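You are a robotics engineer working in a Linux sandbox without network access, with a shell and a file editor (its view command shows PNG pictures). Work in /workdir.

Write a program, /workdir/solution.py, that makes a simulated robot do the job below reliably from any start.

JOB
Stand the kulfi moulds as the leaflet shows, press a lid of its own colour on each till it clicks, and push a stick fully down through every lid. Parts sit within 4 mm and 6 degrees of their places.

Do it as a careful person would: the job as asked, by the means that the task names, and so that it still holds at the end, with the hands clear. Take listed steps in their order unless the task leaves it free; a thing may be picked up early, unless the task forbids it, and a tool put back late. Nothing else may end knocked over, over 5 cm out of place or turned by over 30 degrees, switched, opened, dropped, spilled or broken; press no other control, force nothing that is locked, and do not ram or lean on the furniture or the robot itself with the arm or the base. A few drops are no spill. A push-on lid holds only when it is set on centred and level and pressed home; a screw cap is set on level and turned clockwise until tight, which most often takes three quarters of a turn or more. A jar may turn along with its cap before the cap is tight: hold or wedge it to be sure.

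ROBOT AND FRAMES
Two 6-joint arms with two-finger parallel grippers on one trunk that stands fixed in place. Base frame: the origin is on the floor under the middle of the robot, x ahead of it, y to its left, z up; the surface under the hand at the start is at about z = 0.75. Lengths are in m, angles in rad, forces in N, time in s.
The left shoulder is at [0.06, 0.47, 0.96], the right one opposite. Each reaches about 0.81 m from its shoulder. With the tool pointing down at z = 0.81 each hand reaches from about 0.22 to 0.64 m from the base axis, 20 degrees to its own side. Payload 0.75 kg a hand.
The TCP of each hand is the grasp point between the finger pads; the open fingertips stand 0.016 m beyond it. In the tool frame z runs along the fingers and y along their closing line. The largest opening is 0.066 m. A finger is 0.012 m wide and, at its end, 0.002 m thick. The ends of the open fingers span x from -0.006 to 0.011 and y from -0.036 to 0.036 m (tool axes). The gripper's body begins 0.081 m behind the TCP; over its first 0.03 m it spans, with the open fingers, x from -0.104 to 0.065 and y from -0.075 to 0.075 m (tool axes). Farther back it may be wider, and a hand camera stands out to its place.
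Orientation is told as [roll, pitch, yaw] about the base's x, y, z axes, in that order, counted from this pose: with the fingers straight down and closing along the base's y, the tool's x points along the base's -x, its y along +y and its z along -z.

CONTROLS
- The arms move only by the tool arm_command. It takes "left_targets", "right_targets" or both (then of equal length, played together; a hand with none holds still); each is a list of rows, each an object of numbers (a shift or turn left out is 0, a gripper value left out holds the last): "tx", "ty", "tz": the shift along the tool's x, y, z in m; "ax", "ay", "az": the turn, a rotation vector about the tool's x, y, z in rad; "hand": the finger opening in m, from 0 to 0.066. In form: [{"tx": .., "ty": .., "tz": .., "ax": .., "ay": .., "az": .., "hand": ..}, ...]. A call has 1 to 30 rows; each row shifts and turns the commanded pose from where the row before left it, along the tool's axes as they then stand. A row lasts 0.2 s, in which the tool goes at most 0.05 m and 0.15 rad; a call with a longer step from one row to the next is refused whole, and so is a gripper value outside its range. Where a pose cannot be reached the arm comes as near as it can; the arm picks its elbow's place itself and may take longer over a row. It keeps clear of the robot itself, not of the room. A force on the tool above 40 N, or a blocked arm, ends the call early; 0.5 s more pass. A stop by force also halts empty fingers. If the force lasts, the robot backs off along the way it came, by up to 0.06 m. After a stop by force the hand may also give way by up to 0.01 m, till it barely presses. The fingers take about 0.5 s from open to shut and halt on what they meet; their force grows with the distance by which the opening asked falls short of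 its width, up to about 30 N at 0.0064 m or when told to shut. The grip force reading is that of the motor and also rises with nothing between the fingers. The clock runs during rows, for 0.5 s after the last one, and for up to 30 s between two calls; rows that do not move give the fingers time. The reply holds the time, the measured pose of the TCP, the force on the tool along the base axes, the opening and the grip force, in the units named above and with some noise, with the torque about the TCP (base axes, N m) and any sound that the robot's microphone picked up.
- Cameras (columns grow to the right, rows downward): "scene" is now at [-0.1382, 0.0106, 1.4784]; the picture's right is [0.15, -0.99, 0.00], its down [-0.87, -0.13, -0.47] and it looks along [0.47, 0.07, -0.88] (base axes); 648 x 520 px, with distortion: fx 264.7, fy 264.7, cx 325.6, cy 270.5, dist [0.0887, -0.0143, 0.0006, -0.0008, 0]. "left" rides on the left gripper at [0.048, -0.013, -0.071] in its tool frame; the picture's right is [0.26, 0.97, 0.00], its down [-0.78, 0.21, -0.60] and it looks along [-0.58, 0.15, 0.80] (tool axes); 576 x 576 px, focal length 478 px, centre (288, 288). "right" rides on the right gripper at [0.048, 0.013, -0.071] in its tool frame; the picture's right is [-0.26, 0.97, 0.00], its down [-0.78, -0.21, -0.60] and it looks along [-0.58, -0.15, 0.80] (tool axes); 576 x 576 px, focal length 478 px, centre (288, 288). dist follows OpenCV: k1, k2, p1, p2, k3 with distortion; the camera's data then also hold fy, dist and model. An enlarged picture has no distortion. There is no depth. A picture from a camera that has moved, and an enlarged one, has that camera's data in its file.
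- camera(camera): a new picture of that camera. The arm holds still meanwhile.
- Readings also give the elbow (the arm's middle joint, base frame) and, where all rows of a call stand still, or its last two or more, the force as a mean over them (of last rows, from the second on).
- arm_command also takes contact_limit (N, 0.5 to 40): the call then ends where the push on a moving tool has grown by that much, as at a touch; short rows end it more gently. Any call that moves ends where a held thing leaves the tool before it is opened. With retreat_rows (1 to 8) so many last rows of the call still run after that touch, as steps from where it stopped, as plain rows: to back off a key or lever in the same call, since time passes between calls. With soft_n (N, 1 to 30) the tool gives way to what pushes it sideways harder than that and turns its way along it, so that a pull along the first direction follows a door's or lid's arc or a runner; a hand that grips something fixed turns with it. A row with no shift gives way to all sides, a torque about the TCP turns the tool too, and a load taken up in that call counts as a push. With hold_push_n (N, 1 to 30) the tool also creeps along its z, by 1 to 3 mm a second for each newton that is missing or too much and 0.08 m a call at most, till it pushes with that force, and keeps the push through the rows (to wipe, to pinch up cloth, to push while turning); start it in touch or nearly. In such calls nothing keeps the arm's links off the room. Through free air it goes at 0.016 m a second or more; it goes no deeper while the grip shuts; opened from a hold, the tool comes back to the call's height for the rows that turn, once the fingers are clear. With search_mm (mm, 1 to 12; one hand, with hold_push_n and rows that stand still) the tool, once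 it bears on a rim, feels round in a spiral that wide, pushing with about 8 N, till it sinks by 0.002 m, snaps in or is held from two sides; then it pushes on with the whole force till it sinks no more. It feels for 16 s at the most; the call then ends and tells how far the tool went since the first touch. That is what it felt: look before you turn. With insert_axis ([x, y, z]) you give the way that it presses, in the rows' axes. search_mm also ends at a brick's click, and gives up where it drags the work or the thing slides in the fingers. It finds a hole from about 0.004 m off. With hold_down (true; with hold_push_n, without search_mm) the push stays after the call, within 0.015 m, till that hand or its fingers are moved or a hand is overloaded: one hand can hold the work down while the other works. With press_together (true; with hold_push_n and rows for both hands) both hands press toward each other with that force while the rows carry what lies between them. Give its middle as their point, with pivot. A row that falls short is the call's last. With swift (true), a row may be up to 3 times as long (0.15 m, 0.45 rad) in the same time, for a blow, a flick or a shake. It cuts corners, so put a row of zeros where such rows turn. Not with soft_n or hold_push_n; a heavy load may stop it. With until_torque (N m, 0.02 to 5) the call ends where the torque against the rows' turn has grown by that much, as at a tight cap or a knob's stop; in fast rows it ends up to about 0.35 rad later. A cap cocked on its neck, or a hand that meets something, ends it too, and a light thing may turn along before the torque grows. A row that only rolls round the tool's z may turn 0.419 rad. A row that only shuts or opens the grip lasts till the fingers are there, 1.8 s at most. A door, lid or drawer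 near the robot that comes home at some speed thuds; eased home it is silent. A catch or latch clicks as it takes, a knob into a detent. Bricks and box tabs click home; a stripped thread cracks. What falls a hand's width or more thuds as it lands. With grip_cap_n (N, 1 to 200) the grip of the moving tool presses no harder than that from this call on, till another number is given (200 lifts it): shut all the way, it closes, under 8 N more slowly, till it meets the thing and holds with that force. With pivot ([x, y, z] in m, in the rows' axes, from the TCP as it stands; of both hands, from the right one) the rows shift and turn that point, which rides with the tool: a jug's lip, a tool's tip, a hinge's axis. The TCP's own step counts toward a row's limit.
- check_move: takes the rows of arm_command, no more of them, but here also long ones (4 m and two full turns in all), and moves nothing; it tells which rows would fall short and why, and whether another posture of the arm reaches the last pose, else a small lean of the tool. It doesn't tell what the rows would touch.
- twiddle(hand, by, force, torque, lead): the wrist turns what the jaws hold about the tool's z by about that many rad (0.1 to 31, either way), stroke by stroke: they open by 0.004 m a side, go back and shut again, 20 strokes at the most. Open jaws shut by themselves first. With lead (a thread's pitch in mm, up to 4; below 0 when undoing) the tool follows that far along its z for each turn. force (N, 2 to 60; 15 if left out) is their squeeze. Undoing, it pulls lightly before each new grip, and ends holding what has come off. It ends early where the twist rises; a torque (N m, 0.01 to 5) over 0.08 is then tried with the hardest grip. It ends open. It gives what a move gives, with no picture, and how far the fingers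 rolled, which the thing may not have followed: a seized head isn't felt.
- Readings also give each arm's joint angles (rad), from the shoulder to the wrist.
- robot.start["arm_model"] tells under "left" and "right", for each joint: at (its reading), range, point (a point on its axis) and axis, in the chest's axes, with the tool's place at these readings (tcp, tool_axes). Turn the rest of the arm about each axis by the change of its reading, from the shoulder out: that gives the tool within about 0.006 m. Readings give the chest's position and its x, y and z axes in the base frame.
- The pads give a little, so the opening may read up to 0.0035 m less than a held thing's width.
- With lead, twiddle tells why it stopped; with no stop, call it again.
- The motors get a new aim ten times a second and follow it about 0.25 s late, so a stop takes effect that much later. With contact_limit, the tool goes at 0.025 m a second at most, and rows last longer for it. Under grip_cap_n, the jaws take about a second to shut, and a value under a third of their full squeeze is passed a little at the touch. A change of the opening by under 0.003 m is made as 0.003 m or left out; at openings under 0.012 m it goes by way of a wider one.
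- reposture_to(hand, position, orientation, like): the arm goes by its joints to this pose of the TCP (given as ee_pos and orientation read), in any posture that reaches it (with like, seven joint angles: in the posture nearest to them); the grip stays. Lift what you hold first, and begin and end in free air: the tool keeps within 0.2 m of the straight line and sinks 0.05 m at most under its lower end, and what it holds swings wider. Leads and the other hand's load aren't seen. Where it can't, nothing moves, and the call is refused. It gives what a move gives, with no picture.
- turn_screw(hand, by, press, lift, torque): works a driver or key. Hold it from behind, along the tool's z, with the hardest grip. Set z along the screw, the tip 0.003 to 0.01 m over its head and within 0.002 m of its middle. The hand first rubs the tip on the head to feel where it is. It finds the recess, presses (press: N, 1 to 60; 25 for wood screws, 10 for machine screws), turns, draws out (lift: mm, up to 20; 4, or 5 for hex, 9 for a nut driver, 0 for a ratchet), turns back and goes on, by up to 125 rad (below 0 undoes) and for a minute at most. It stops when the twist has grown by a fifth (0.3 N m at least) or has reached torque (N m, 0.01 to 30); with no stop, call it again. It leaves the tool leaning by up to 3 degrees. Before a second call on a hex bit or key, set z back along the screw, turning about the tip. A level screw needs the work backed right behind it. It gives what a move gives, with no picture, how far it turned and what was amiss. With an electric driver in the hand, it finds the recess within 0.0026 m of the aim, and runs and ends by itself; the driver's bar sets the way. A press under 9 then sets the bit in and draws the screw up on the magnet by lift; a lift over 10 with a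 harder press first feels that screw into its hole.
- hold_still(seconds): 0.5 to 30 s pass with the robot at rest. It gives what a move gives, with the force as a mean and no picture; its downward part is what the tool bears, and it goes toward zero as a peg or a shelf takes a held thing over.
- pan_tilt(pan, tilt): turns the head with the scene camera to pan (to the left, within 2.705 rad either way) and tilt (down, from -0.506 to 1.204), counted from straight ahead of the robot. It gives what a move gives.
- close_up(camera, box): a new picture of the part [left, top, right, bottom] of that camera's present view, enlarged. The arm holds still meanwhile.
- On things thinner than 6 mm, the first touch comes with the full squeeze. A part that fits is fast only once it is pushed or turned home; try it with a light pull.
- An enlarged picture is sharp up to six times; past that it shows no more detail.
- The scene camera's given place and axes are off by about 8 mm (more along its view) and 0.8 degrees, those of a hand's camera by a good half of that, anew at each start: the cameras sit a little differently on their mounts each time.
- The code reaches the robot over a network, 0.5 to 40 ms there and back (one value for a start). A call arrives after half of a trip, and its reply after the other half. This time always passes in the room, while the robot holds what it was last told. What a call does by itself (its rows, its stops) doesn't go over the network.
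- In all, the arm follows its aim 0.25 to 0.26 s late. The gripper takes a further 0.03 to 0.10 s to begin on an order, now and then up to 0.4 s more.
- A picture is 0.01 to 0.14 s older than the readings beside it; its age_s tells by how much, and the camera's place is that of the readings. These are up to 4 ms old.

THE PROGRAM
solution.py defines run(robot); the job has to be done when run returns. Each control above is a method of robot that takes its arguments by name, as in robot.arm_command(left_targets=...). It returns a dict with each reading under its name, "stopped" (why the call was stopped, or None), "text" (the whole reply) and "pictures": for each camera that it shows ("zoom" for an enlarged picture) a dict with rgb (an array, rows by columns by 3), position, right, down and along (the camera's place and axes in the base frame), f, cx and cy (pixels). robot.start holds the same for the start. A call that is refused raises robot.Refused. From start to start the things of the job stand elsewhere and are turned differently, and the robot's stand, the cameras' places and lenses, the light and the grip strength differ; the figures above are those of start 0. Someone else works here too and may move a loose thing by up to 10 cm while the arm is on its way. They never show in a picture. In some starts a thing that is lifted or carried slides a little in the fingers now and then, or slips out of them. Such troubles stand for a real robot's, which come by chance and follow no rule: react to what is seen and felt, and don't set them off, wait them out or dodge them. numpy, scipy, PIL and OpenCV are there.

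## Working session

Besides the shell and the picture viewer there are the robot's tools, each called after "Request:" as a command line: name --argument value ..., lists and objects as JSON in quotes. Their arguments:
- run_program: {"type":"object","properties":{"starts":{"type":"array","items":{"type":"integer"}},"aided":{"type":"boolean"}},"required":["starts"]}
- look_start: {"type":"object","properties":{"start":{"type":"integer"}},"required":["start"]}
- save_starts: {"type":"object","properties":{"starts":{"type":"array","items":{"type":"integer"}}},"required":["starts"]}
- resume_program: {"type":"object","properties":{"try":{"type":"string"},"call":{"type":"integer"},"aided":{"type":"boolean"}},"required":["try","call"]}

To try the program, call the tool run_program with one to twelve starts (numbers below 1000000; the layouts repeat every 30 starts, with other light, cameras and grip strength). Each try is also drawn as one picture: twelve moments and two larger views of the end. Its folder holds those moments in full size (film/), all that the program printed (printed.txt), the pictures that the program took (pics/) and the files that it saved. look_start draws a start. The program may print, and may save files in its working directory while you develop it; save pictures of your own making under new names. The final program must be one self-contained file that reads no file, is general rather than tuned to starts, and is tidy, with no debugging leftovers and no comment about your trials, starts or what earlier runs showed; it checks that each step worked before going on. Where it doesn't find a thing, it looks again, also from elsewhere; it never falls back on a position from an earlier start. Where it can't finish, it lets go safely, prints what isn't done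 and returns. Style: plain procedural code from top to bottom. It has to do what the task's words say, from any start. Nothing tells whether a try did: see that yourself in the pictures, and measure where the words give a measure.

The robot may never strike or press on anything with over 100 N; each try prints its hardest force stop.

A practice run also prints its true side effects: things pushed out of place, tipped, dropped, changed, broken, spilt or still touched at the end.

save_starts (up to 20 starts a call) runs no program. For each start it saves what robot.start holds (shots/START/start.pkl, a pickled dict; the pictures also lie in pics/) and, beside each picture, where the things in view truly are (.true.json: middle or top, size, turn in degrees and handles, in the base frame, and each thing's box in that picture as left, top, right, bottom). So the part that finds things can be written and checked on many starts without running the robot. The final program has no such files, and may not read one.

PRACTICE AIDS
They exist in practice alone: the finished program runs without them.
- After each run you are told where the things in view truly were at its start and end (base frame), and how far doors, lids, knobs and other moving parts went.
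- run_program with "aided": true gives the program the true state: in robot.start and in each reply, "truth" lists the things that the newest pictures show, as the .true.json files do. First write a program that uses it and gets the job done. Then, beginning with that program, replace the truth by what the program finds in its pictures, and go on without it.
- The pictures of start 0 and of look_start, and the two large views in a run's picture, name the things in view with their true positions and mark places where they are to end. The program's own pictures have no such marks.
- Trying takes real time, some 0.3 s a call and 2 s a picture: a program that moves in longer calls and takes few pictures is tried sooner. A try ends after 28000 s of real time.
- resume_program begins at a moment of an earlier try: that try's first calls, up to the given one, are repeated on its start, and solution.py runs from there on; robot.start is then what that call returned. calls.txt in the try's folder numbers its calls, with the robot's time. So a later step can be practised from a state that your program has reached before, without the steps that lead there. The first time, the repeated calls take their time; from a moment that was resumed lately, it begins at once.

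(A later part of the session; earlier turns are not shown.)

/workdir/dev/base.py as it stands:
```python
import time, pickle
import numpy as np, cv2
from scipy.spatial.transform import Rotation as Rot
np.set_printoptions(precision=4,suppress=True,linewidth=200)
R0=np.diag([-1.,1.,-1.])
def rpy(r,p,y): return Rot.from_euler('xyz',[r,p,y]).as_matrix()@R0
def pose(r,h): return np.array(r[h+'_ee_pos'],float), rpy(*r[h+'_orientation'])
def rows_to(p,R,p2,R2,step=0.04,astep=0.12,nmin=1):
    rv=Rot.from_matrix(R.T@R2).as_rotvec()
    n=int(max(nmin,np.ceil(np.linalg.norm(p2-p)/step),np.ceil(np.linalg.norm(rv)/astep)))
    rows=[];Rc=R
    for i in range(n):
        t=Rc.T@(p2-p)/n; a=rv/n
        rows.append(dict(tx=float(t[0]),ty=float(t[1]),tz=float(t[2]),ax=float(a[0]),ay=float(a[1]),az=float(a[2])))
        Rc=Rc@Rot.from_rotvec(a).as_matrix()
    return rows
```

Request:
run_program --starts '[0]'

```text
start 0: the program ran to its end; ended at 35 s after 49 calls; force stops 0; side effects: none; picture: runs/006_start0/film.png
truly, at the start (base frame, m): green kulfi mould middle [0.475, 0.35, 0.809], turned -90.0 degrees; bamboo stick middle [0.33, -0.085, 0.832], turned -90.0 degrees; green kulfi mould middle [0.395, 0.275, 0.809], turned -90.0 degrees; bamboo stick middle [0.33, -0.125, 0.832], turned -90.0 degrees; yellow kulfi mould middle [0.395, 0.425, 0.809], turned -90.0 degrees; bamboo stick middle [0.33, -0.165, 0.832], turned -90.0 degrees; yellow kulfi mould middle [0.475, 0.275, 0.809], turned -90.0 degrees; bamboo stick middle [0.33, -0.205, 0.832], turned -90.0 degrees; pink kulfi mould middle [0.475, 0.425, 0.809], turned -90.0 degrees; bamboo stick middle [0.33, -0.245, 0.832], turned -90.0 degrees; pink kulfi mould middle [0.395,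 0.35, 0.809], turned -90.0 degrees; bamboo stick middle [0.33, -0.285, 0.832], turned -90.0 degrees; green kulfi lid middle [0.495, -0.19, 0.769], turned 0.0 degrees; green kulfi lid middle [0.495, -0.272, 0.769], turned 0.0 degrees; yellow kulfi lid middle [0.573, -0.272, 0.769], turned 0.0 degrees; yellow kulfi lid middle [0.417, -0.272, 0.769], turned -90.0 degrees
truly, at the end (base frame, m): green kulfi mould middle [0.475, 0.35, 0.809], turned -90.0 degrees; bamboo stick middle [0.33, -0.085, 0.832], turned -90.0 degrees; green kulfi mould middle [0.395, 0.275, 0.809], turned -90.0 degrees; bamboo stick middle [0.33, -0.125, 0.832], turned -90.0 degrees; yellow kulfi mould middle [0.395, 0.425, 0.809], turned -90.0 degrees; bamboo stick middle [0.33, -0.165, 0.832], turned -90.0 degrees; yellow kulfi mould middle [0.475, 0.275, 0.809], turned -90.0 degrees; bamboo stick middle [0.33, -0.205, 0.832], turned -90.0 degrees; pink kulfi mould middle [0.475, 0.425, 0.809], turned -90.0 degrees; bamboo stick middle [0.33, -0.245, 0.832], turned -90.0 degrees; pink kulfi mould middle [0.395, 0.35, 0.809], turned -90.0 degrees; bamboo stick middle [0.33, -0.285, 0.832], turned -90.0 degrees; green kulfi lid middle [0.495, -0.19, 0.769], turned 0.0 degrees; green kulfi lid middle [0.495, -0.272, 0.769], turned 0.0 degrees; yellow kulfi lid middle [0.573, -0.272, 0.769], turned 0.0 degrees; yellow kulfi lid middle [0.417, -0.272, 0.769], turned -90.0 degrees
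[0.3426, -0.0132, 0.9667] [-0.031, 0.021, 0.01] [12.5, 19.1, 4.0] None []
tx 0.001 23.8 [0.3426, -0.0136, 0.9661] [-0.031, 0.019, 0.009] [13.8, 20.2, 3.9] None []
ty -0.04 24.5 [0.3397, -0.0514, 0.9686] [-0.026, 0.017, 0.003] [9.8, 13.8, 1.8] None []
ty 0.04 25.2 [0.3372, -0.0153, 0.9749] [-0.019, 0.012, 0.014] [-9.7, -15.8, -4.1] None []
ty -0.001 25.9 [0.3376, -0.0142, 0.9753] [-0.018, 0.013, 0.014] [-6.1, -10.7, -2.5] None []
ty -0.001 26.7 [0.3378, -0.0135, 0.975] [-0.014, 0.01, 0.014] [5.0, 8.4, 4.5] None []
ty -0.001 27.4 [0.3379, -0.0135, 0.9749] [-0.014, 0.01, 0.014] [1.8, 2.7, 1.1] None []
ty -0.001 28.1 [0.338, -0.0143, 0.9733] [-0.017, 0.012, 0.012] [6.6, 11.1, 4.3] None []
ty -0.001 28.8 [0.3385, -0.0162, 0.9711] [-0.024, 0.015, 0.011] [9.4, 16.5, 3.6] None []
ty -0.001 29.6 [0.3386, -0.0163, 0.971] [-0.024, 0.015, 0.011] [8.2, 17.0, 3.2] None []
ty 0.001 30.3 [0.3386, -0.0164, 0.9711] [-0.024, 0.015, 0.011] [6.4, 11.9, 1.7] None []
ty 0.001 31.0 [0.3385, -0.0167, 0.9712] [-0.026, 0.017, 0.011] [-0.6, 0.8, -1.2] None []
ty 0.001 31.7 [0.3383, -0.0168, 0.971] [-0.026, 0.017, 0.011] [-6.0, -9.5, -4.7] None []
ty 0.001 32.5 [0.3385, -0.0166, 0.9714] [-0.026, 0.017, 0.011] [-7.6, -12.3, -4.8] None []
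ty 0.001 33.2 [0.3389, -0.0156, 0.975] [-0.019, 0.014, 0.011] [-9.7, -16.2, -5.5] None []
ty 0.001 33.9 [0.3396, -0.0152, 0.9761] [-0.019, 0.012, 0.01] [-10.2, -17.3, -5.6] None []
hold 35.4 [0.3396, -0.0149, 0.976] [-0.019, 0.012, 0.01] [-9.5, -17.2, -4.5] None []
t: 35.4
left_ee_pos: [0.3743, 0.3527, 1.041]
left_orientation: [0.007, 0.019, 0.0]
left_force: [-0.1, -0.5, -0.7]
left_mean force: [0.16, 0.08, 0.12]
left_ft_torque: [-0.01, 0.02, -0.02]
left_gripper_width: 0.0659
left_gripper_force: 0.0
left_joint angles: [0.358, -0.063, 0.0, 1.71, 0.0, 1.517, 0.356]
left_elbow: [0.098, 0.456, 1.2631]
right_ee_pos: [0.3396, -0.0149, 0.976]
right_orientation: [-0.019, 0.012, 0.01]
right_force: [-9.5, -17.2, -4.5]
right_mean force: [-9.89, -17.45, -5.11]
right_ft_torque: [0.06, -0.07, 0.12]
right_gripper_width: 0.0659
right_gripper_force: 0.1
right_joint angles: [1.019, 0.705, 0.0, 0.78, 0.002, 1.679, 1.009]
right_elbow: [0.186, -0.266, 1.15]
chest position: [-0.0, -0.0001, 0.9598]
chest axes: [[1.0, 0.0, 0.0], [0.0, 1.0, 0.0], [0.0, 0.0, 1.0]]
head pan, tilt: [0.152, 1.077]
68.56687998771667
right hand would fall short: row 1 (row 1: the arm is stretched; short by 0.354 m and 0.0 rad; no clear posture reaches the last pose from here)
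taken
70.00218415260315
```

```bash
cd /workdir; cat runs/$(ls runs | tail -1)/printed.txt
```

```text
t: 0.8
left_ee_pos: [0.3743, 0.3528, 1.0411]
left_orientation: [0.007, 0.019, 0.0]
left_force: [-0.5, 0.8, 0.6]
left_mean force: [0.28, 0.49, 0.04]
left_ft_torque: [-0.02, 0.04, -0.03]
left_gripper_width: 0.0659
left_gripper_force: 0.0
left_joint angles: [0.356, -0.063, 0.0, 1.709, 0.002, 1.517, 0.354]
left_elbow: [0.098, 0.456, 1.2631]
right_ee_pos: [0.3503, -0.0107, 0.9822]
right_orientation: [-0.026, 0.015, 0.009]
right_force: [-10.3, -17.4, -6.3]
right_mean force: [-7.92, -13.05, -4.81]
right_ft_torque: [0.15, -0.04, 0.01]
right_gripper_width: 0.0659
right_gripper_force: 0.1
right_joint angles: [1.007, 0.784, 0.0, 0.614, 0.0, 1.773, 0.998]
right_elbow: [0.196, -0.2549, 1.1301]
right joints allow a turn about the tool's z of: [1.92, -4.014]
chest position: [-0.0, -0.0001, 0.9598]
chest axes: [[1.0, 0.0, 0.0], [0.0, 1.0, 0.0], [0.0, 0.0, 1.0]]
head pan, tilt: [0.152, 1.077]
1.4927608966827393
zero 0.8 [0.3503, -0.0107, 0.9822] [-0.026, 0.015, 0.009] [-10.3, -17.4, -6.3] None []
zero 1.5 [0.3503, -0.0107, 0.9823] [-0.026, 0.015, 0.009] [-9.7, -15.9, -5.5] None []
zero 2.2 [0.3504, -0.0106, 0.9824] [-0.024, 0.014, 0.008] [-9.2, -15.4, -5.2] None []
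zero 2.9 [0.3504, -0.0105, 0.9824] [-0.024, 0.014, 0.008] [-9.5, -14.1, -4.5] None []
tz -0.04 3.7 [0.3505, -0.0102, 1.0194] [-0.014, 0.009, 0.009] [-2.9, -6.0, -0.3] None []
tz 0.04 4.6 [0.3506, -0.0097, 0.9653] [-0.035, 0.021, 0.009] [13.5, 20.9, 3.6] None []
tz -0.001 5.3 [0.3496, -0.011, 0.9653] [-0.037, 0.023, 0.009] [-1.7, -2.8, -5.6] None []
tz -0.001 6.0 [0.3495, -0.0111, 0.9659] [-0.037, 0.023, 0.009] [-2.8, -5.7, -5.5] None []
tz -0.001 6.7 [0.3497, -0.0104, 0.9723] [-0.032, 0.019, 0.009] [-5.5, -9.0, -6.4] None []
tz -0.001 7.4 [0.3498, -0.0104, 0.9743] [-0.03, 0.019, 0.009] [-7.0, -11.2, -6.0] None []
tz -0.001 8.2 [0.3495, -0.0109, 0.9748] [-0.031, 0.019, 0.009] [-5.5, -8.8, -5.6] None []
tz -0.001 8.9 [0.3497, -0.0108, 0.9749] [-0.031, 0.019, 0.009] [-6.0, -9.7, -5.8] None []
tz 0.001 9.6 [0.3499, -0.0106, 0.975] [-0.03, 0.019, 0.009] [3.2, 5.2, -0.1] None []
tz 0.001 10.3 [0.3503, -0.0098, 0.9752] [-0.024, 0.016, 0.009] [7.1, 11.3, 3.5] None []
tz 0.001 11.1 [0.3503, -0.0098, 0.9752] [-0.024, 0.016, 0.009] [6.8, 11.7, 2.7] None []
tz 0.001 11.8 [0.3505, -0.0094, 0.9734] [-0.024, 0.016, 0.009] [10.4, 16.7, 4.9] None []
tz 0.001 12.5 [0.3505, -0.0094, 0.9734] [-0.023, 0.014, 0.009] [8.0, 14.6, 4.9] None []
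tz 0.001 13.2 [0.3504, -0.0095, 0.9702] [-0.026, 0.016, 0.009] [7.8, 13.8, 3.1] None []
tx -0.04 14.2 [0.3814, -0.0105, 0.9778] [-0.018, 0.012, 0.002] [-5.9, -9.1, -1.9] None []
tx 0.04 15.1 [0.3434, -0.0107, 0.9683] [-0.03, 0.02, 0.012] [11.5, 20.0, 4.0] None []
tx -0.001 15.8 [0.343, -0.0112, 0.967] [-0.03, 0.02, 0.012] [12.3, 20.9, 4.3] None []
tx -0.001 16.6 [0.343, -0.0112, 0.9671] [-0.03, 0.02, 0.012] [12.7, 20.7, 4.0] None []
tx -0.001 17.3 [0.3431, -0.0111, 0.9671] [-0.03, 0.02, 0.012] [11.3, 19.0, 3.8] None []
tx -0.001 18.0 [0.3431, -0.0112, 0.9672] [-0.03, 0.02, 0.012] [11.7, 19.0, 3.5] None []
tx -0.001 18.7 [0.343, -0.0113, 0.9673] [-0.03, 0.02, 0.012] [2.4, 5.3, -1.7] None []
tx -0.001 19.4 [0.3433, -0.0118, 0.9687] [-0.031, 0.021, 0.011] [-5.9, -8.0, -5.1] None []
tx 0.001 20.2 [0.3438, -0.0116, 0.969] [-0.028, 0.019, 0.01] [4.6, 8.8, 1.2] None []
tx 0.001 20.9 [0.3438, -0.0117, 0.9691] [-0.028, 0.019, 0.01] [1.2, 2.8, -1.8] None []
tx 0.001 21.6 [0.344, -0.0113, 0.9686] [-0.026, 0.018, 0.011] [11.8, 17.7, 4.2] None []
tx 0.001 22.3 [0.3435, -0.0124, 0.9664] [-0.031, 0.021, 0.01] [13.2, 20.5, 3.7] None []
tx 0.001 23.1 [0.3426, -0.0132, 0.9667] [-0.031, 0.021, 0.01] [12.5, 19.1, 4.0] None []
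tx 0.001 23.8 [0.3426, -0.0136, 0.9661] [-0.031, 0.019, 0.009] [13.8, 20.2, 3.9] None []
ty -0.04 24.5 [0.3397, -0.0514, 0.9686] [-0.026, 0.017, 0.003] [9.8, 13.8, 1.8] None []
ty 0.04 25.2 [0.3372, -0.0153, 0.9749] [-0.019, 0.012, 0.014] [-9.7, -15.8, -4.1] None []
ty -0.001 25.9 [0.3376, -0.0142, 0.9753] [-0.018, 0.013, 0.014] [-6.1, -10.7, -2.5] None []
ty -0.001 26.7 [0.3378, -0.0135, 0.975] [-0.014, 0.01, 0.014] [5.0, 8.4, 4.5] None []
ty -0.001 27.4 [0.3379, -0.0135, 0.9749] [-0.014, 0.01, 0.014] [1.8, 2.7, 1.1] None []
ty -0.001 28.1 [0.338, -0.0143, 0.9733] [-0.017, 0.012, 0.012] [6.6, 11.1, 4.3] None []
ty -0.001 28.8 [0.3385, -0.0162, 0.9711] [-0.024, 0.015, 0.011] [9.4, 16.5, 3.6] None []
ty -0.001 29.6 [0.3386, -0.0163, 0.971] [-0.024, 0.015, 0.011] [8.2, 17.0, 3.2] None []
ty 0.001 30.3 [0.3386, -0.0164, 0.9711] [-0.024, 0.015, 0.011] [6.4, 11.9, 1.7] None []
ty 0.001 31.0 [0.3385, -0.0167, 0.9712] [-0.026, 0.017, 0.011] [-0.6, 0.8, -1.2] None []
ty 0.001 31.7 [0.3383, -0.0168, 0.971] [-0.026, 0.017, 0.011] [-6.0, -9.5, -4.7] None []
ty 0.001 32.5 [0.3385, -0.0166, 0.9714] [-0.026, 0.017, 0.011] [-7.6, -12.3, -4.8] None []
ty 0.001 33.2 [0.3389, -0.0156, 0.975] [-0.019, 0.014, 0.011] [-9.7, -16.2, -5.5] None []
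ty 0.001 33.9 [0.3396, -0.0152, 0.9761] [-0.019, 0.012, 0.01] [-10.2, -17.3, -5.6] None []
hold 35.4 [0.3396, -0.0149, 0.976] [-0.019, 0.012, 0.01] [-9.5, -17.2, -4.5] None []
t: 35.4
left_ee_pos: [0.3743, 0.3527, 1.041]
left_orientation: [0.007, 0.019, 0.0]
left_force: [-0.1, -0.5, -0.7]
left_mean force: [0.16, 0.08, 0.12]
left_ft_torque: [-0.01, 0.02, -0.02]
left_gripper_width: 0.0659
left_gripper_force: 0.0
left_joint angles: [0.358, -0.063, 0.0, 1.71, 0.0, 1.517, 0.356]
left_elbow: [0.098, 0.456, 1.2631]
right_ee_pos: [0.3396, -0.0149, 0.976]
right_orientation: [-0.019, 0.012, 0.01]
right_force: [-9.5, -17.2, -4.5]
right_mean force: [-9.89, -17.45, -5.11]
right_ft_torque: [0.06, -0.07, 0.12]
right_gripper_width: 0.0659
right_gripper_force: 0.1
right_joint angles: [1.019, 0.705, 0.0, 0.78, 0.002, 1.679, 1.009]
right_elbow: [0.186, -0.266, 1.15]
chest position: [-0.0, -0.0001, 0.9598]
chest axes: [[1.0, 0.0, 0.0], [0.0, 1.0, 0.0], [0.0, 0.0, 1.0]]
head pan, tilt: [0.152, 1.077]
68.56687998771667
right hand would fall short: row 1 (row 1: the arm is stretched; short by 0.354 m and 0.0 rad; no clear posture reaches the last pose from here)
taken
70.00218415260315
```

```bash
cd /workdir; cat dev/base.py > solution.py; cat >> solution.py <<'E'
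def run(robot):
    log=[]
    H=['left','right']
    cmd={h:pose(robot.start,h) for h in H}
    def do(tag,rows,**kw):
        for h in H:
            p,R=cmd[h]
            for w in rows[h]:
                p=p+R@np.array([w.get(k,0) for k in ('tx','ty','tz')]); R=R@Rot.from_rotvec([w.get(k,0) for k in ('ax','ay','az')]).as_matrix()
            cmd[h]=(p,R)
        r=robot.arm_command(left_targets=rows['left'],right_targets=rows['right'],**kw)
        s=f"{tag:14s} {r['t']:6.1f}"
        for h in H:
            p,R=pose(r,h)
            e=(p-cmd[h][0])*1000; a=Rot.from_matrix(R@cmd[h][1].T).as_rotvec()*1000
            s+=' | '+' '.join(f'{v:6.1f}' for v in e)+' a '+' '.join(f'{v:4.0f}' for v in a)+' F '+' '.join(f'{v:5.1f}' for v in r[h+'_force'])
        print(s,r['stopped'] or '')
        log.append((tag,rows,dict(cmd),{k:v for k,v in r.items() if k!='pictures'}))
    tg={'left':np.array([0.42,0.22,1.0]),'right':np.array([0.42,-0.25,1.0])}
    t0=time.time()
    do('goto',{h:rows_to(*cmd[h],tg[h],R0,nmin=14) for h in H})
    def both(tag,rows,**kw): do(tag,{h:rows for h in H},**kw)
    both('zero',[{}]); both('zero5',[{}]*5); both('zero',[{}])
    for ax in ['tx','ty','tz']:
        for i in range(2):
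            for d in [0.02,-0.02]:
                both(f'{ax} {d}',[{ax:d}])
        both('zero',[{}])
        for d in [0.02,-0.02]:
            both(f'{ax} {d} slow',[{ax:d/10}]*10)
        for d in [0.002]*4+[-0.002]*4:
            both(f'{ax} {d}',[{ax:d}])
    print(time.time()-t0)
    pickle.dump(log,open('log.pkl','wb'))
E
```

```text
(no output)
```

Request:
run_program --starts '[3,4,12]' --aided true

```text
start 3: the program ran to its end; ended at 49 s after 49 calls; force stops 0; side effects: none; picture: runs/007_start3/film.png
truly, at the start (base frame, m): green kulfi mould middle [0.525, 0.25, 0.809], turned -90.0 degrees; bamboo stick middle [0.38, -0.185, 0.832], turned -90.0 degrees; green kulfi mould middle [0.445, 0.175, 0.809], turned -90.0 degrees; bamboo stick middle [0.38, -0.225, 0.832], turned -90.0 degrees; yellow kulfi mould middle [0.445, 0.325, 0.809], turned -90.0 degrees; bamboo stick middle [0.38, -0.265, 0.832], turned -90.0 degrees; yellow kulfi mould middle [0.525, 0.175, 0.809], turned -90.0 degrees; bamboo stick middle [0.38, -0.305, 0.832], turned -90.0 degrees; pink kulfi mould middle [0.525, 0.325, 0.809], turned -90.0 degrees; bamboo stick middle [0.38, -0.345, 0.832], turned -90.0 degrees; pink kulfi mould middle [0.445, 0.25, 0.809], turned -90.0 degrees; bamboo stick middle [0.38, -0.385, 0.832], turned -90.0 degrees; green kulfi lid middle [0.545, -0.29, 0.769], turned 0.0 degrees; green kulfi lid middle [0.545, -0.372, 0.769], turned 0.0 degrees; yellow kulfi lid middle [0.623, -0.372, 0.769], turned 0.0 degrees; yellow kulfi lid middle [0.467, -0.372, 0.769], turned -90.0 degrees
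truly, at the end (base frame, m): green kulfi mould middle [0.525, 0.25, 0.809], turned -90.0 degrees; bamboo stick middle [0.38, -0.185, 0.832], turned -90.0 degrees; green kulfi mould middle [0.445, 0.175, 0.809], turned -90.0 degrees; bamboo stick middle [0.38, -0.225, 0.832], turned -90.0 degrees; yellow kulfi mould middle [0.445, 0.325, 0.809], turned -90.0 degrees; bamboo stick middle [0.38, -0.265, 0.832], turned -90.0 degrees; yellow kulfi mould middle [0.525, 0.175, 0.809], turned -90.0 degrees; bamboo stick middle [0.38, -0.305, 0.832], turned -90.0 degrees; pink kulfi mould middle [0.525, 0.325, 0.809], turned -90.0 degrees; bamboo stick middle [0.38, -0.345, 0.832], turned -90.0 degrees; pink kulfi mould middle [0.445, 0.25, 0.809], turned -90.0 degrees; bamboo stick middle [0.38, -0.385, 0.832], turned -90.0 degrees; green kulfi lid middle [0.545, -0.29, 0.769], turned 0.0 degrees; green kulfi lid middle [0.545, -0.372, 0.769], turned 0.0 degrees; yellow kulfi lid middle [0.623, -0.372, 0.769], turned 0.0 degrees; yellow kulfi lid middle [0.467, -0.372, 0.769], turned -90.0 degrees
   1.4   -2.7 a    2    9    5 F   5.7   3.7   0.7 
ty -0.002        34.2 |   -0.8    1.7   -1.1 a   -2    5    3 F  -8.2   7.3  -3.7 |    0.1    2.2   -2.8 a    2    9    3 F   9.1   6.2   3.3 
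ty -0.002        35.0 |   -0.8    2.1   -0.5 a   -2    5    3 F -10.3   6.4  -3.8 |    0.0    2.5   -4.3 a   -0   11    3 F  10.7   7.1   1.9 
tz 0.02          35.7 |    1.6    0.7    5.5 a   -9   -4    4 F   1.4   0.0   3.6 |    0.1    2.1    2.0 a    5    1    3 F   5.9   3.5   2.9 
tz -0.02         36.4 |   -1.3    2.4   -5.7 a    6   16    3 F  -3.5   3.4  -4.0 |   -1.5    0.4   -7.0 a   -6   19    4 F  -1.7   1.3  -4.7 
tz 0.02          37.1 |    1.2    0.7    4.4 a   -7   -3    4 F   1.7  -1.0   3.8 |    0.1    1.2    1.9 a    5    2    3 F   5.9   3.8   2.3 
tz -0.02         37.8 |   -1.3    2.2   -6.4 a    5   14    4 F  -4.3   3.1  -4.5 |   -1.8   -0.0   -8.4 a   -5   19    3 F  -0.5   0.1  -4.7 
zero             38.5 |   -1.2    2.4   -5.7 a    5   14    4 F  -5.1   2.2  -4.9 |   -1.7   -0.0   -7.9 a   -5   19    3 F  -0.7   0.2  -4.9 
tz 0.02 slow     41.0 |    1.6    0.4    4.6 a   -9   -5    4 F   2.0  -0.1   3.6 |    0.3    1.2    1.6 a    7    2    3 F   6.1   2.7   2.7 
tz -0.02 slow    43.5 |   -1.7    2.2   -6.3 a    5   16    3 F  -4.0   3.5  -3.5 |   -1.8   -0.0   -7.4 a   -5   19    3 F  -1.4  -0.5  -5.3 
tz 0.002         44.3 |   -1.1    1.8   -3.8 a    3   14    3 F  -5.1   3.2  -4.8 |   -1.4    0.3   -5.0 a   -4   17    3 F   1.9   1.0  -2.9 
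tz 0.002         45.0 |   -0.1    1.0   -1.4 a   -0    9    4 F  -0.8   1.3  -0.1 |    0.3    1.2   -2.9 a    2    9    3 F   8.1   5.7   1.9 
tz 0.002         45.7 |    0.8    0.5    0.3 a   -2    5    4 F   2.3  -0.5   1.0 |    0.4    1.1   -1.7 a    2    9    3 F   8.0   6.4   1.9 
tz 0.002         46.4 |    1.5   -0.2    2.2 a   -6   -0    4 F   1.8   0.6   2.4 |    0.3    1.0   -2.0 a    2    7    3 F   8.2   6.2   1.3 
tz -0.002        47.1 |    1.4   -0.2    0.1 a   -6   -0    4 F   0.9   0.4   1.4 |   -0.2    0.7   -4.1 a    2   10    3 F   3.8   2.7  -1.2 
tz -0.002        47.8 |    0.5    0.7   -1.8 a   -1    5    3 F  -1.4   3.4  -0.2 |   -1.4    0.1   -6.0 a   -2   14    3 F   0.1   1.5  -3.6 
tz -0.002        48.5 |   -0.7    1.0   -3.8 a    2   11    3 F  -2.9   3.6  -2.7 |   -1.8   -0.1   -6.9 a   -3   18    3 F  -2.3  -1.1  -5.1 
tz -0.002        49.3 |   -1.0    1.4   -4.7 a    4   14    4 F  -5.1   4.0  -3.2 |   -1.5   -0.0   -7.4 a   -3   18    3 F  -2.4  -0.1  -5.1 
87.6663031578064

start 4: the program ran to its end; ended at 49 s after 49 calls; force stops 0; side effects: none; picture: runs/007_start4/film.png
truly, at the start (base frame, m): green kulfi mould middle [0.575, 0.3, 0.809], turned -90.0 degrees; bamboo stick middle [0.43, -0.135, 0.832], turned -90.0 degrees; green kulfi mould middle [0.495, 0.225, 0.809], turned -90.0 degrees; bamboo stick middle [0.43, -0.175, 0.832], turned -90.0 degrees; yellow kulfi mould middle [0.495, 0.375, 0.809], turned -90.0 degrees; bamboo stick middle [0.43, -0.215, 0.832], turned -90.0 degrees; yellow kulfi mould middle [0.575, 0.225, 0.809], turned -90.0 degrees; bamboo stick middle [0.43, -0.255, 0.832], turned -90.0 degrees; pink kulfi mould middle [0.575, 0.375, 0.809], turned -90.0 degrees;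 bamboo stick middle [0.43, -0.295, 0.832], turned -90.0 degrees; pink kulfi mould middle [0.495, 0.3, 0.809], turned -90.0 degrees; bamboo stick middle [0.43, -0.335, 0.832], turned -90.0 degrees; green kulfi lid middle [0.595, -0.24, 0.769], turned 0.0 degrees; green kulfi lid middle [0.595, -0.322, 0.769], turned 0.0 degrees; yellow kulfi lid middle [0.673, -0.322, 0.769], turned 0.0 degrees; yellow kulfi lid middle [0.517, -0.322, 0.769], turned -90.0 degrees
truly, at the end (base frame, m): green kulfi mould middle [0.575, 0.3, 0.809], turned -90.0 degrees; bamboo stick middle [0.43, -0.135, 0.832], turned -90.0 degrees; green kulfi mould middle [0.495, 0.225, 0.809], turned -90.0 degrees; bamboo stick middle [0.43, -0.175, 0.832], turned -90.0 degrees; yellow kulfi mould middle [0.495, 0.375, 0.809], turned -90.0 degrees; bamboo stick middle [0.43, -0.215, 0.832], turned -90.0 degrees; yellow kulfi mould middle [0.575, 0.225, 0.809], turned -90.0 degrees; bamboo stick middle [0.43, -0.255, 0.832], turned -90.0 degrees; pink kulfi mould middle [0.575, 0.375, 0.809], turned -90.0 degrees; bamboo stick middle [0.43, -0.295, 0.832], turned -90.0 degrees; pink kulfi mould middle [0.495, 0.3, 0.809], turned -90.0 degrees; bamboo stick middle [0.43, -0.335, 0.832], turned -90.0 degrees; green kulfi lid middle [0.595, -0.24, 0.769], turned 0.0 degrees; green kulfi lid middle [0.595, -0.322, 0.769], turned 0.0 degrees; yellow kulfi lid middle [0.673, -0.322, 0.769], turned 0.0 degrees; yellow kulfi lid middle [0.517, -0.322, 0.769], turned -90.0 degrees
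   0.3   -4.0 a    5   14   -0 F  -2.9  -1.0  -3.3 
ty -0.002        34.1 |   -1.4    2.0   -1.3 a    0    7   -0 F  -6.8   5.9  -4.6 |   -0.8    1.6   -3.9 a    5   14   -2 F   1.2   3.0  -0.1 
ty -0.002        34.8 |   -0.8    2.7    0.6 a   -2    3    0 F  -9.2   7.3  -2.5 |    0.4    1.8   -3.9 a    5   14   -2 F   5.4   4.5   1.0 
tz 0.02          35.5 |    1.0    1.2    5.7 a   -9   -7   -0 F   1.5   0.4   3.6 |    1.1    1.1    2.5 a   10    3   -3 F   4.5   3.7   2.7 
tz -0.02         36.2 |   -1.3    2.5   -4.1 a    4    9   -0 F  -3.6   3.9  -2.5 |   -2.6   -1.1   -8.4 a   -2   26   -4 F   0.1   0.6  -5.3 
tz 0.02          36.9 |    2.0    0.1    5.6 a   -9   -7   -0 F   1.9   0.5   3.7 |    0.2    0.4    1.8 a   10    5   -4 F   5.5   3.7   3.0 
tz -0.02         37.6 |   -0.4    1.7   -4.0 a    2    9   -0 F  -5.1   3.8  -3.5 |   -1.8   -0.7   -7.9 a    2   21   -3 F  -2.2  -2.0  -4.9 
zero             38.3 |   -0.4    1.7   -3.5 a    3    9   -0 F  -5.2   4.5  -5.1 |   -1.7   -0.7   -7.0 a    2   21   -3 F  -2.8  -1.5  -5.4 
tz 0.02 slow     40.8 |    1.3   -0.1    3.3 a   -9   -7   -0 F   1.5  -0.2   2.2 |    0.3    0.4    1.7 a   12    3   -4 F   1.9   2.3   2.7 
tz -0.02 slow    43.3 |   -1.3    1.3   -5.8 a    3   11   -0 F  -3.2   3.1  -4.8 |   -3.1   -1.4   -9.2 a   -2   26   -3 F  -0.6   0.6  -5.2 
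tz 0.002         44.0 |   -0.6    0.7   -3.5 a    2    9   -0 F   0.3   0.9  -1.4 |   -2.9   -1.4   -7.0 a   -1   24   -3 F   2.5   1.1  -3.1 
tz 0.002         44.8 |   -0.2    0.4   -1.5 a    0    5   -0 F  -1.2   0.4  -0.7 |   -1.6   -0.5   -5.0 a    4   17   -3 F   3.8   2.4  -0.7 
tz 0.002         45.5 |    0.8    0.1    0.5 a   -3    0   -0 F   4.8  -3.3   3.9 |   -0.5    0.1   -3.9 a    7   12   -4 F   8.9   5.5   2.2 
tz 0.002         46.2 |    1.0   -0.4    1.2 a   -3    0   -0 F   5.2  -2.7   2.2 |   -0.0    0.3   -2.5 a    9   11   -4 F   8.2   5.6   3.2 
tz -0.002        46.9 |    0.7   -0.3   -0.8 a   -3    0   -0 F   5.9  -2.7   1.8 |   -0.4    0.1   -4.6 a    7   11   -4 F   2.5   2.9  -0.4 
tz -0.002        47.6 |   -1.0    0.9   -2.9 a    2    9   -0 F  -3.3   3.9  -3.8 |   -1.3   -0.4   -6.4 a    5   16   -3 F   1.7   1.1  -2.0 
tz -0.002        48.3 |   -1.4    1.2   -4.8 a    3   11   -0 F  -4.9   3.0  -4.7 |   -2.8   -1.3   -8.0 a    0   23   -3 F  -2.8  -1.1  -4.1 
tz -0.002        49.0 |   -1.1    1.1   -4.7 a    3   11   -0 F  -6.2   3.5  -4.6 |   -3.0   -1.3   -7.6 a    0   24   -3 F  -1.6  -0.9  -5.1 
89.1989541053772

start 12: the program ran to its end; ended at 51 s after 49 calls; force stops 0; side effects: none; picture: runs/007_start12/film.png
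truly, at the start (base frame, m): green kulfi mould middle [0.525, 0.25, 0.809], turned -90.0 degrees; bamboo stick middle [0.38, -0.185, 0.832], turned -90.0 degrees; green kulfi mould middle [0.445, 0.175, 0.809], turned -90.0 degrees; bamboo stick middle [0.38, -0.225, 0.832], turned -90.0 degrees; yellow kulfi mould middle [0.445, 0.325, 0.809], turned -90.0 degrees; bamboo stick middle [0.38, -0.265, 0.832], turned -90.0 degrees; yellow kulfi mould middle [0.525, 0.175, 0.809], turned -90.0 degrees; bamboo stick middle [0.38, -0.305, 0.832], turned -90.0 degrees; pink kulfi mould middle [0.525, 0.325, 0.809], turned -90.0 degrees; bamboo stick middle [0.38, -0.345, 0.832], turned -90.0 degrees; pink kulfi mould middle [0.445, 0.25, 0.809], turned -90.0 degrees; bamboo stick middle [0.38, -0.385, 0.832], turned -90.0 degrees; green kulfi lid middle [0.545, -0.29, 0.769], turned 0.0 degrees; green kulfi lid middle [0.545, -0.372, 0.769], turned 0.0 degrees; yellow kulfi lid middle [0.623, -0.372, 0.769], turned 0.0 degrees; yellow kulfi lid middle [0.467, -0.372, 0.769], turned -90.0 degrees
truly, at the end (base frame, m): green kulfi mould middle [0.525, 0.25, 0.809], turned -90.0 degrees; bamboo stick middle [0.38, -0.185, 0.832], turned -90.0 degrees; green kulfi mould middle [0.445, 0.175, 0.809], turned -90.0 degrees; bamboo stick middle [0.38, -0.225, 0.832], turned -90.0 degrees; yellow kulfi mould middle [0.445, 0.325, 0.809], turned -90.0 degrees; bamboo stick middle [0.38, -0.265, 0.832], turned -90.0 degrees; yellow kulfi mould middle [0.525, 0.175, 0.809], turned -90.0 degrees; bamboo stick middle [0.38, -0.305, 0.832], turned -90.0 degrees; pink kulfi mould middle [0.525, 0.325, 0.809], turned -90.0 degrees; bamboo stick middle [0.38, -0.345, 0.832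], turned -90.0 degrees; pink kulfi mould middle [0.445, 0.25, 0.809], turned -90.0 degrees; bamboo stick middle [0.38, -0.385, 0.832], turned -90.0 degrees; green kulfi lid middle [0.545, -0.29, 0.769], turned 0.0 degrees; green kulfi lid middle [0.545, -0.372, 0.769], turned 0.0 degrees; yellow kulfi lid middle [0.623, -0.372, 0.769], turned 0.0 degrees; yellow kulfi lid middle [0.467, -0.372, 0.769], turned -90.0 degrees
    0.5   -2.7 a    5    9    2 F   1.6   1.6   0.2 
ty -0.002        35.1 |   -0.4    1.2    0.1 a   -3    7   -3 F  -7.6   5.3  -3.3 |   -0.7    2.7   -2.7 a    5    7    2 F   9.4   7.0   2.3 
ty -0.002        35.8 |    0.1    2.8    0.7 a   -4    5   -2 F  -8.1   6.8  -3.5 |   -0.8    4.2   -3.2 a    5    9    5 F  10.4   7.9   2.4 
tz 0.02          36.6 |    2.2    1.0    5.3 a   -9   -3   -2 F   1.4   0.5   3.5 |   -1.0    2.7    0.6 a   10    0    5 F   5.8   4.3   2.9 
tz -0.02         37.3 |    0.7    2.0   -3.4 a    0   11   -2 F  -4.6   3.8  -3.4 |   -3.9    0.9  -10.2 a   -3   21    5 F  -1.2   0.3  -5.2 
tz 0.02          38.0 |    1.7    1.1    4.2 a   -9   -2   -1 F   2.0  -0.4   2.8 |   -0.2    2.8    2.5 a   13   -4    4 F   4.9   4.2   3.5 
tz -0.02         38.8 |   -0.4    2.5   -5.5 a    3   16   -2 F  -3.1   2.2  -4.3 |   -3.8    0.6   -9.3 a   -4   21    4 F  -0.2   1.0  -5.9 
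zero             39.5 |   -0.5    2.5   -5.2 a    3   16   -2 F  -3.0   2.9  -3.8 |   -3.7    0.6   -8.9 a   -4   21    4 F  -1.2   0.2  -6.0 
tz 0.02 slow     42.1 |    1.5    0.8    3.8 a   -9   -2   -2 F   2.5  -0.2   3.9 |   -0.1    2.6    2.1 a   13   -3    3 F   5.3   3.6   3.2 
tz -0.02 slow    44.6 |   -0.8    2.0   -4.7 a    4   16   -2 F  -3.3   3.5  -4.6 |   -3.3    0.3   -8.3 a   -2   21    3 F  -2.0   0.2  -5.2 
tz 0.002         45.4 |   -0.7    1.9   -2.5 a    4   16   -2 F  -3.3   1.4  -2.0 |   -3.0    0.5   -6.1 a   -2   19    3 F   0.5   1.6  -3.3 
tz 0.002         46.1 |    1.2    0.9   -0.6 a   -4    7   -1 F   4.9  -2.7   1.9 |   -2.2    1.2   -3.8 a    2   14    3 F   1.9   1.8  -1.8 
tz 0.002         46.8 |    1.4    0.5    0.1 a   -3    4   -2 F   4.9  -3.2   3.4 |   -0.7    2.2   -1.6 a    7    7    4 F   6.9   5.8   1.8 
tz 0.002         47.6 |    1.6    0.3    1.7 a   -5    2   -2 F   3.5  -2.6   2.9 |   -0.5    2.2   -1.1 a    7    4    4 F   7.2   6.3   2.7 
tz -0.002        48.3 |    1.6    0.2   -0.4 a   -5    2   -2 F   1.4   0.3   0.5 |   -0.9    1.9   -3.2 a    7    5    4 F   4.3   3.5  -0.5 
tz -0.002        49.0 |    0.7    0.9   -2.1 a   -2    7   -2 F  -2.4   2.5  -2.2 |   -2.4    1.1   -5.0 a    2   14    3 F   0.4   0.0  -2.9 
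tz -0.002        49.8 |   -0.3    1.5   -3.7 a    2   14   -2 F  -4.2   3.6  -3.5 |   -3.2    0.6   -6.5 a   -2   17    4 F  -2.7  -1.4  -5.5 
tz -0.002        50.5 |   -0.6    1.7   -4.8 a    3   14   -2 F  -3.4   2.8  -4.2 |   -3.2    0.2   -7.6 a   -2   19    4 F  -3.1  -2.2  -5.3 
89.479896068573
```

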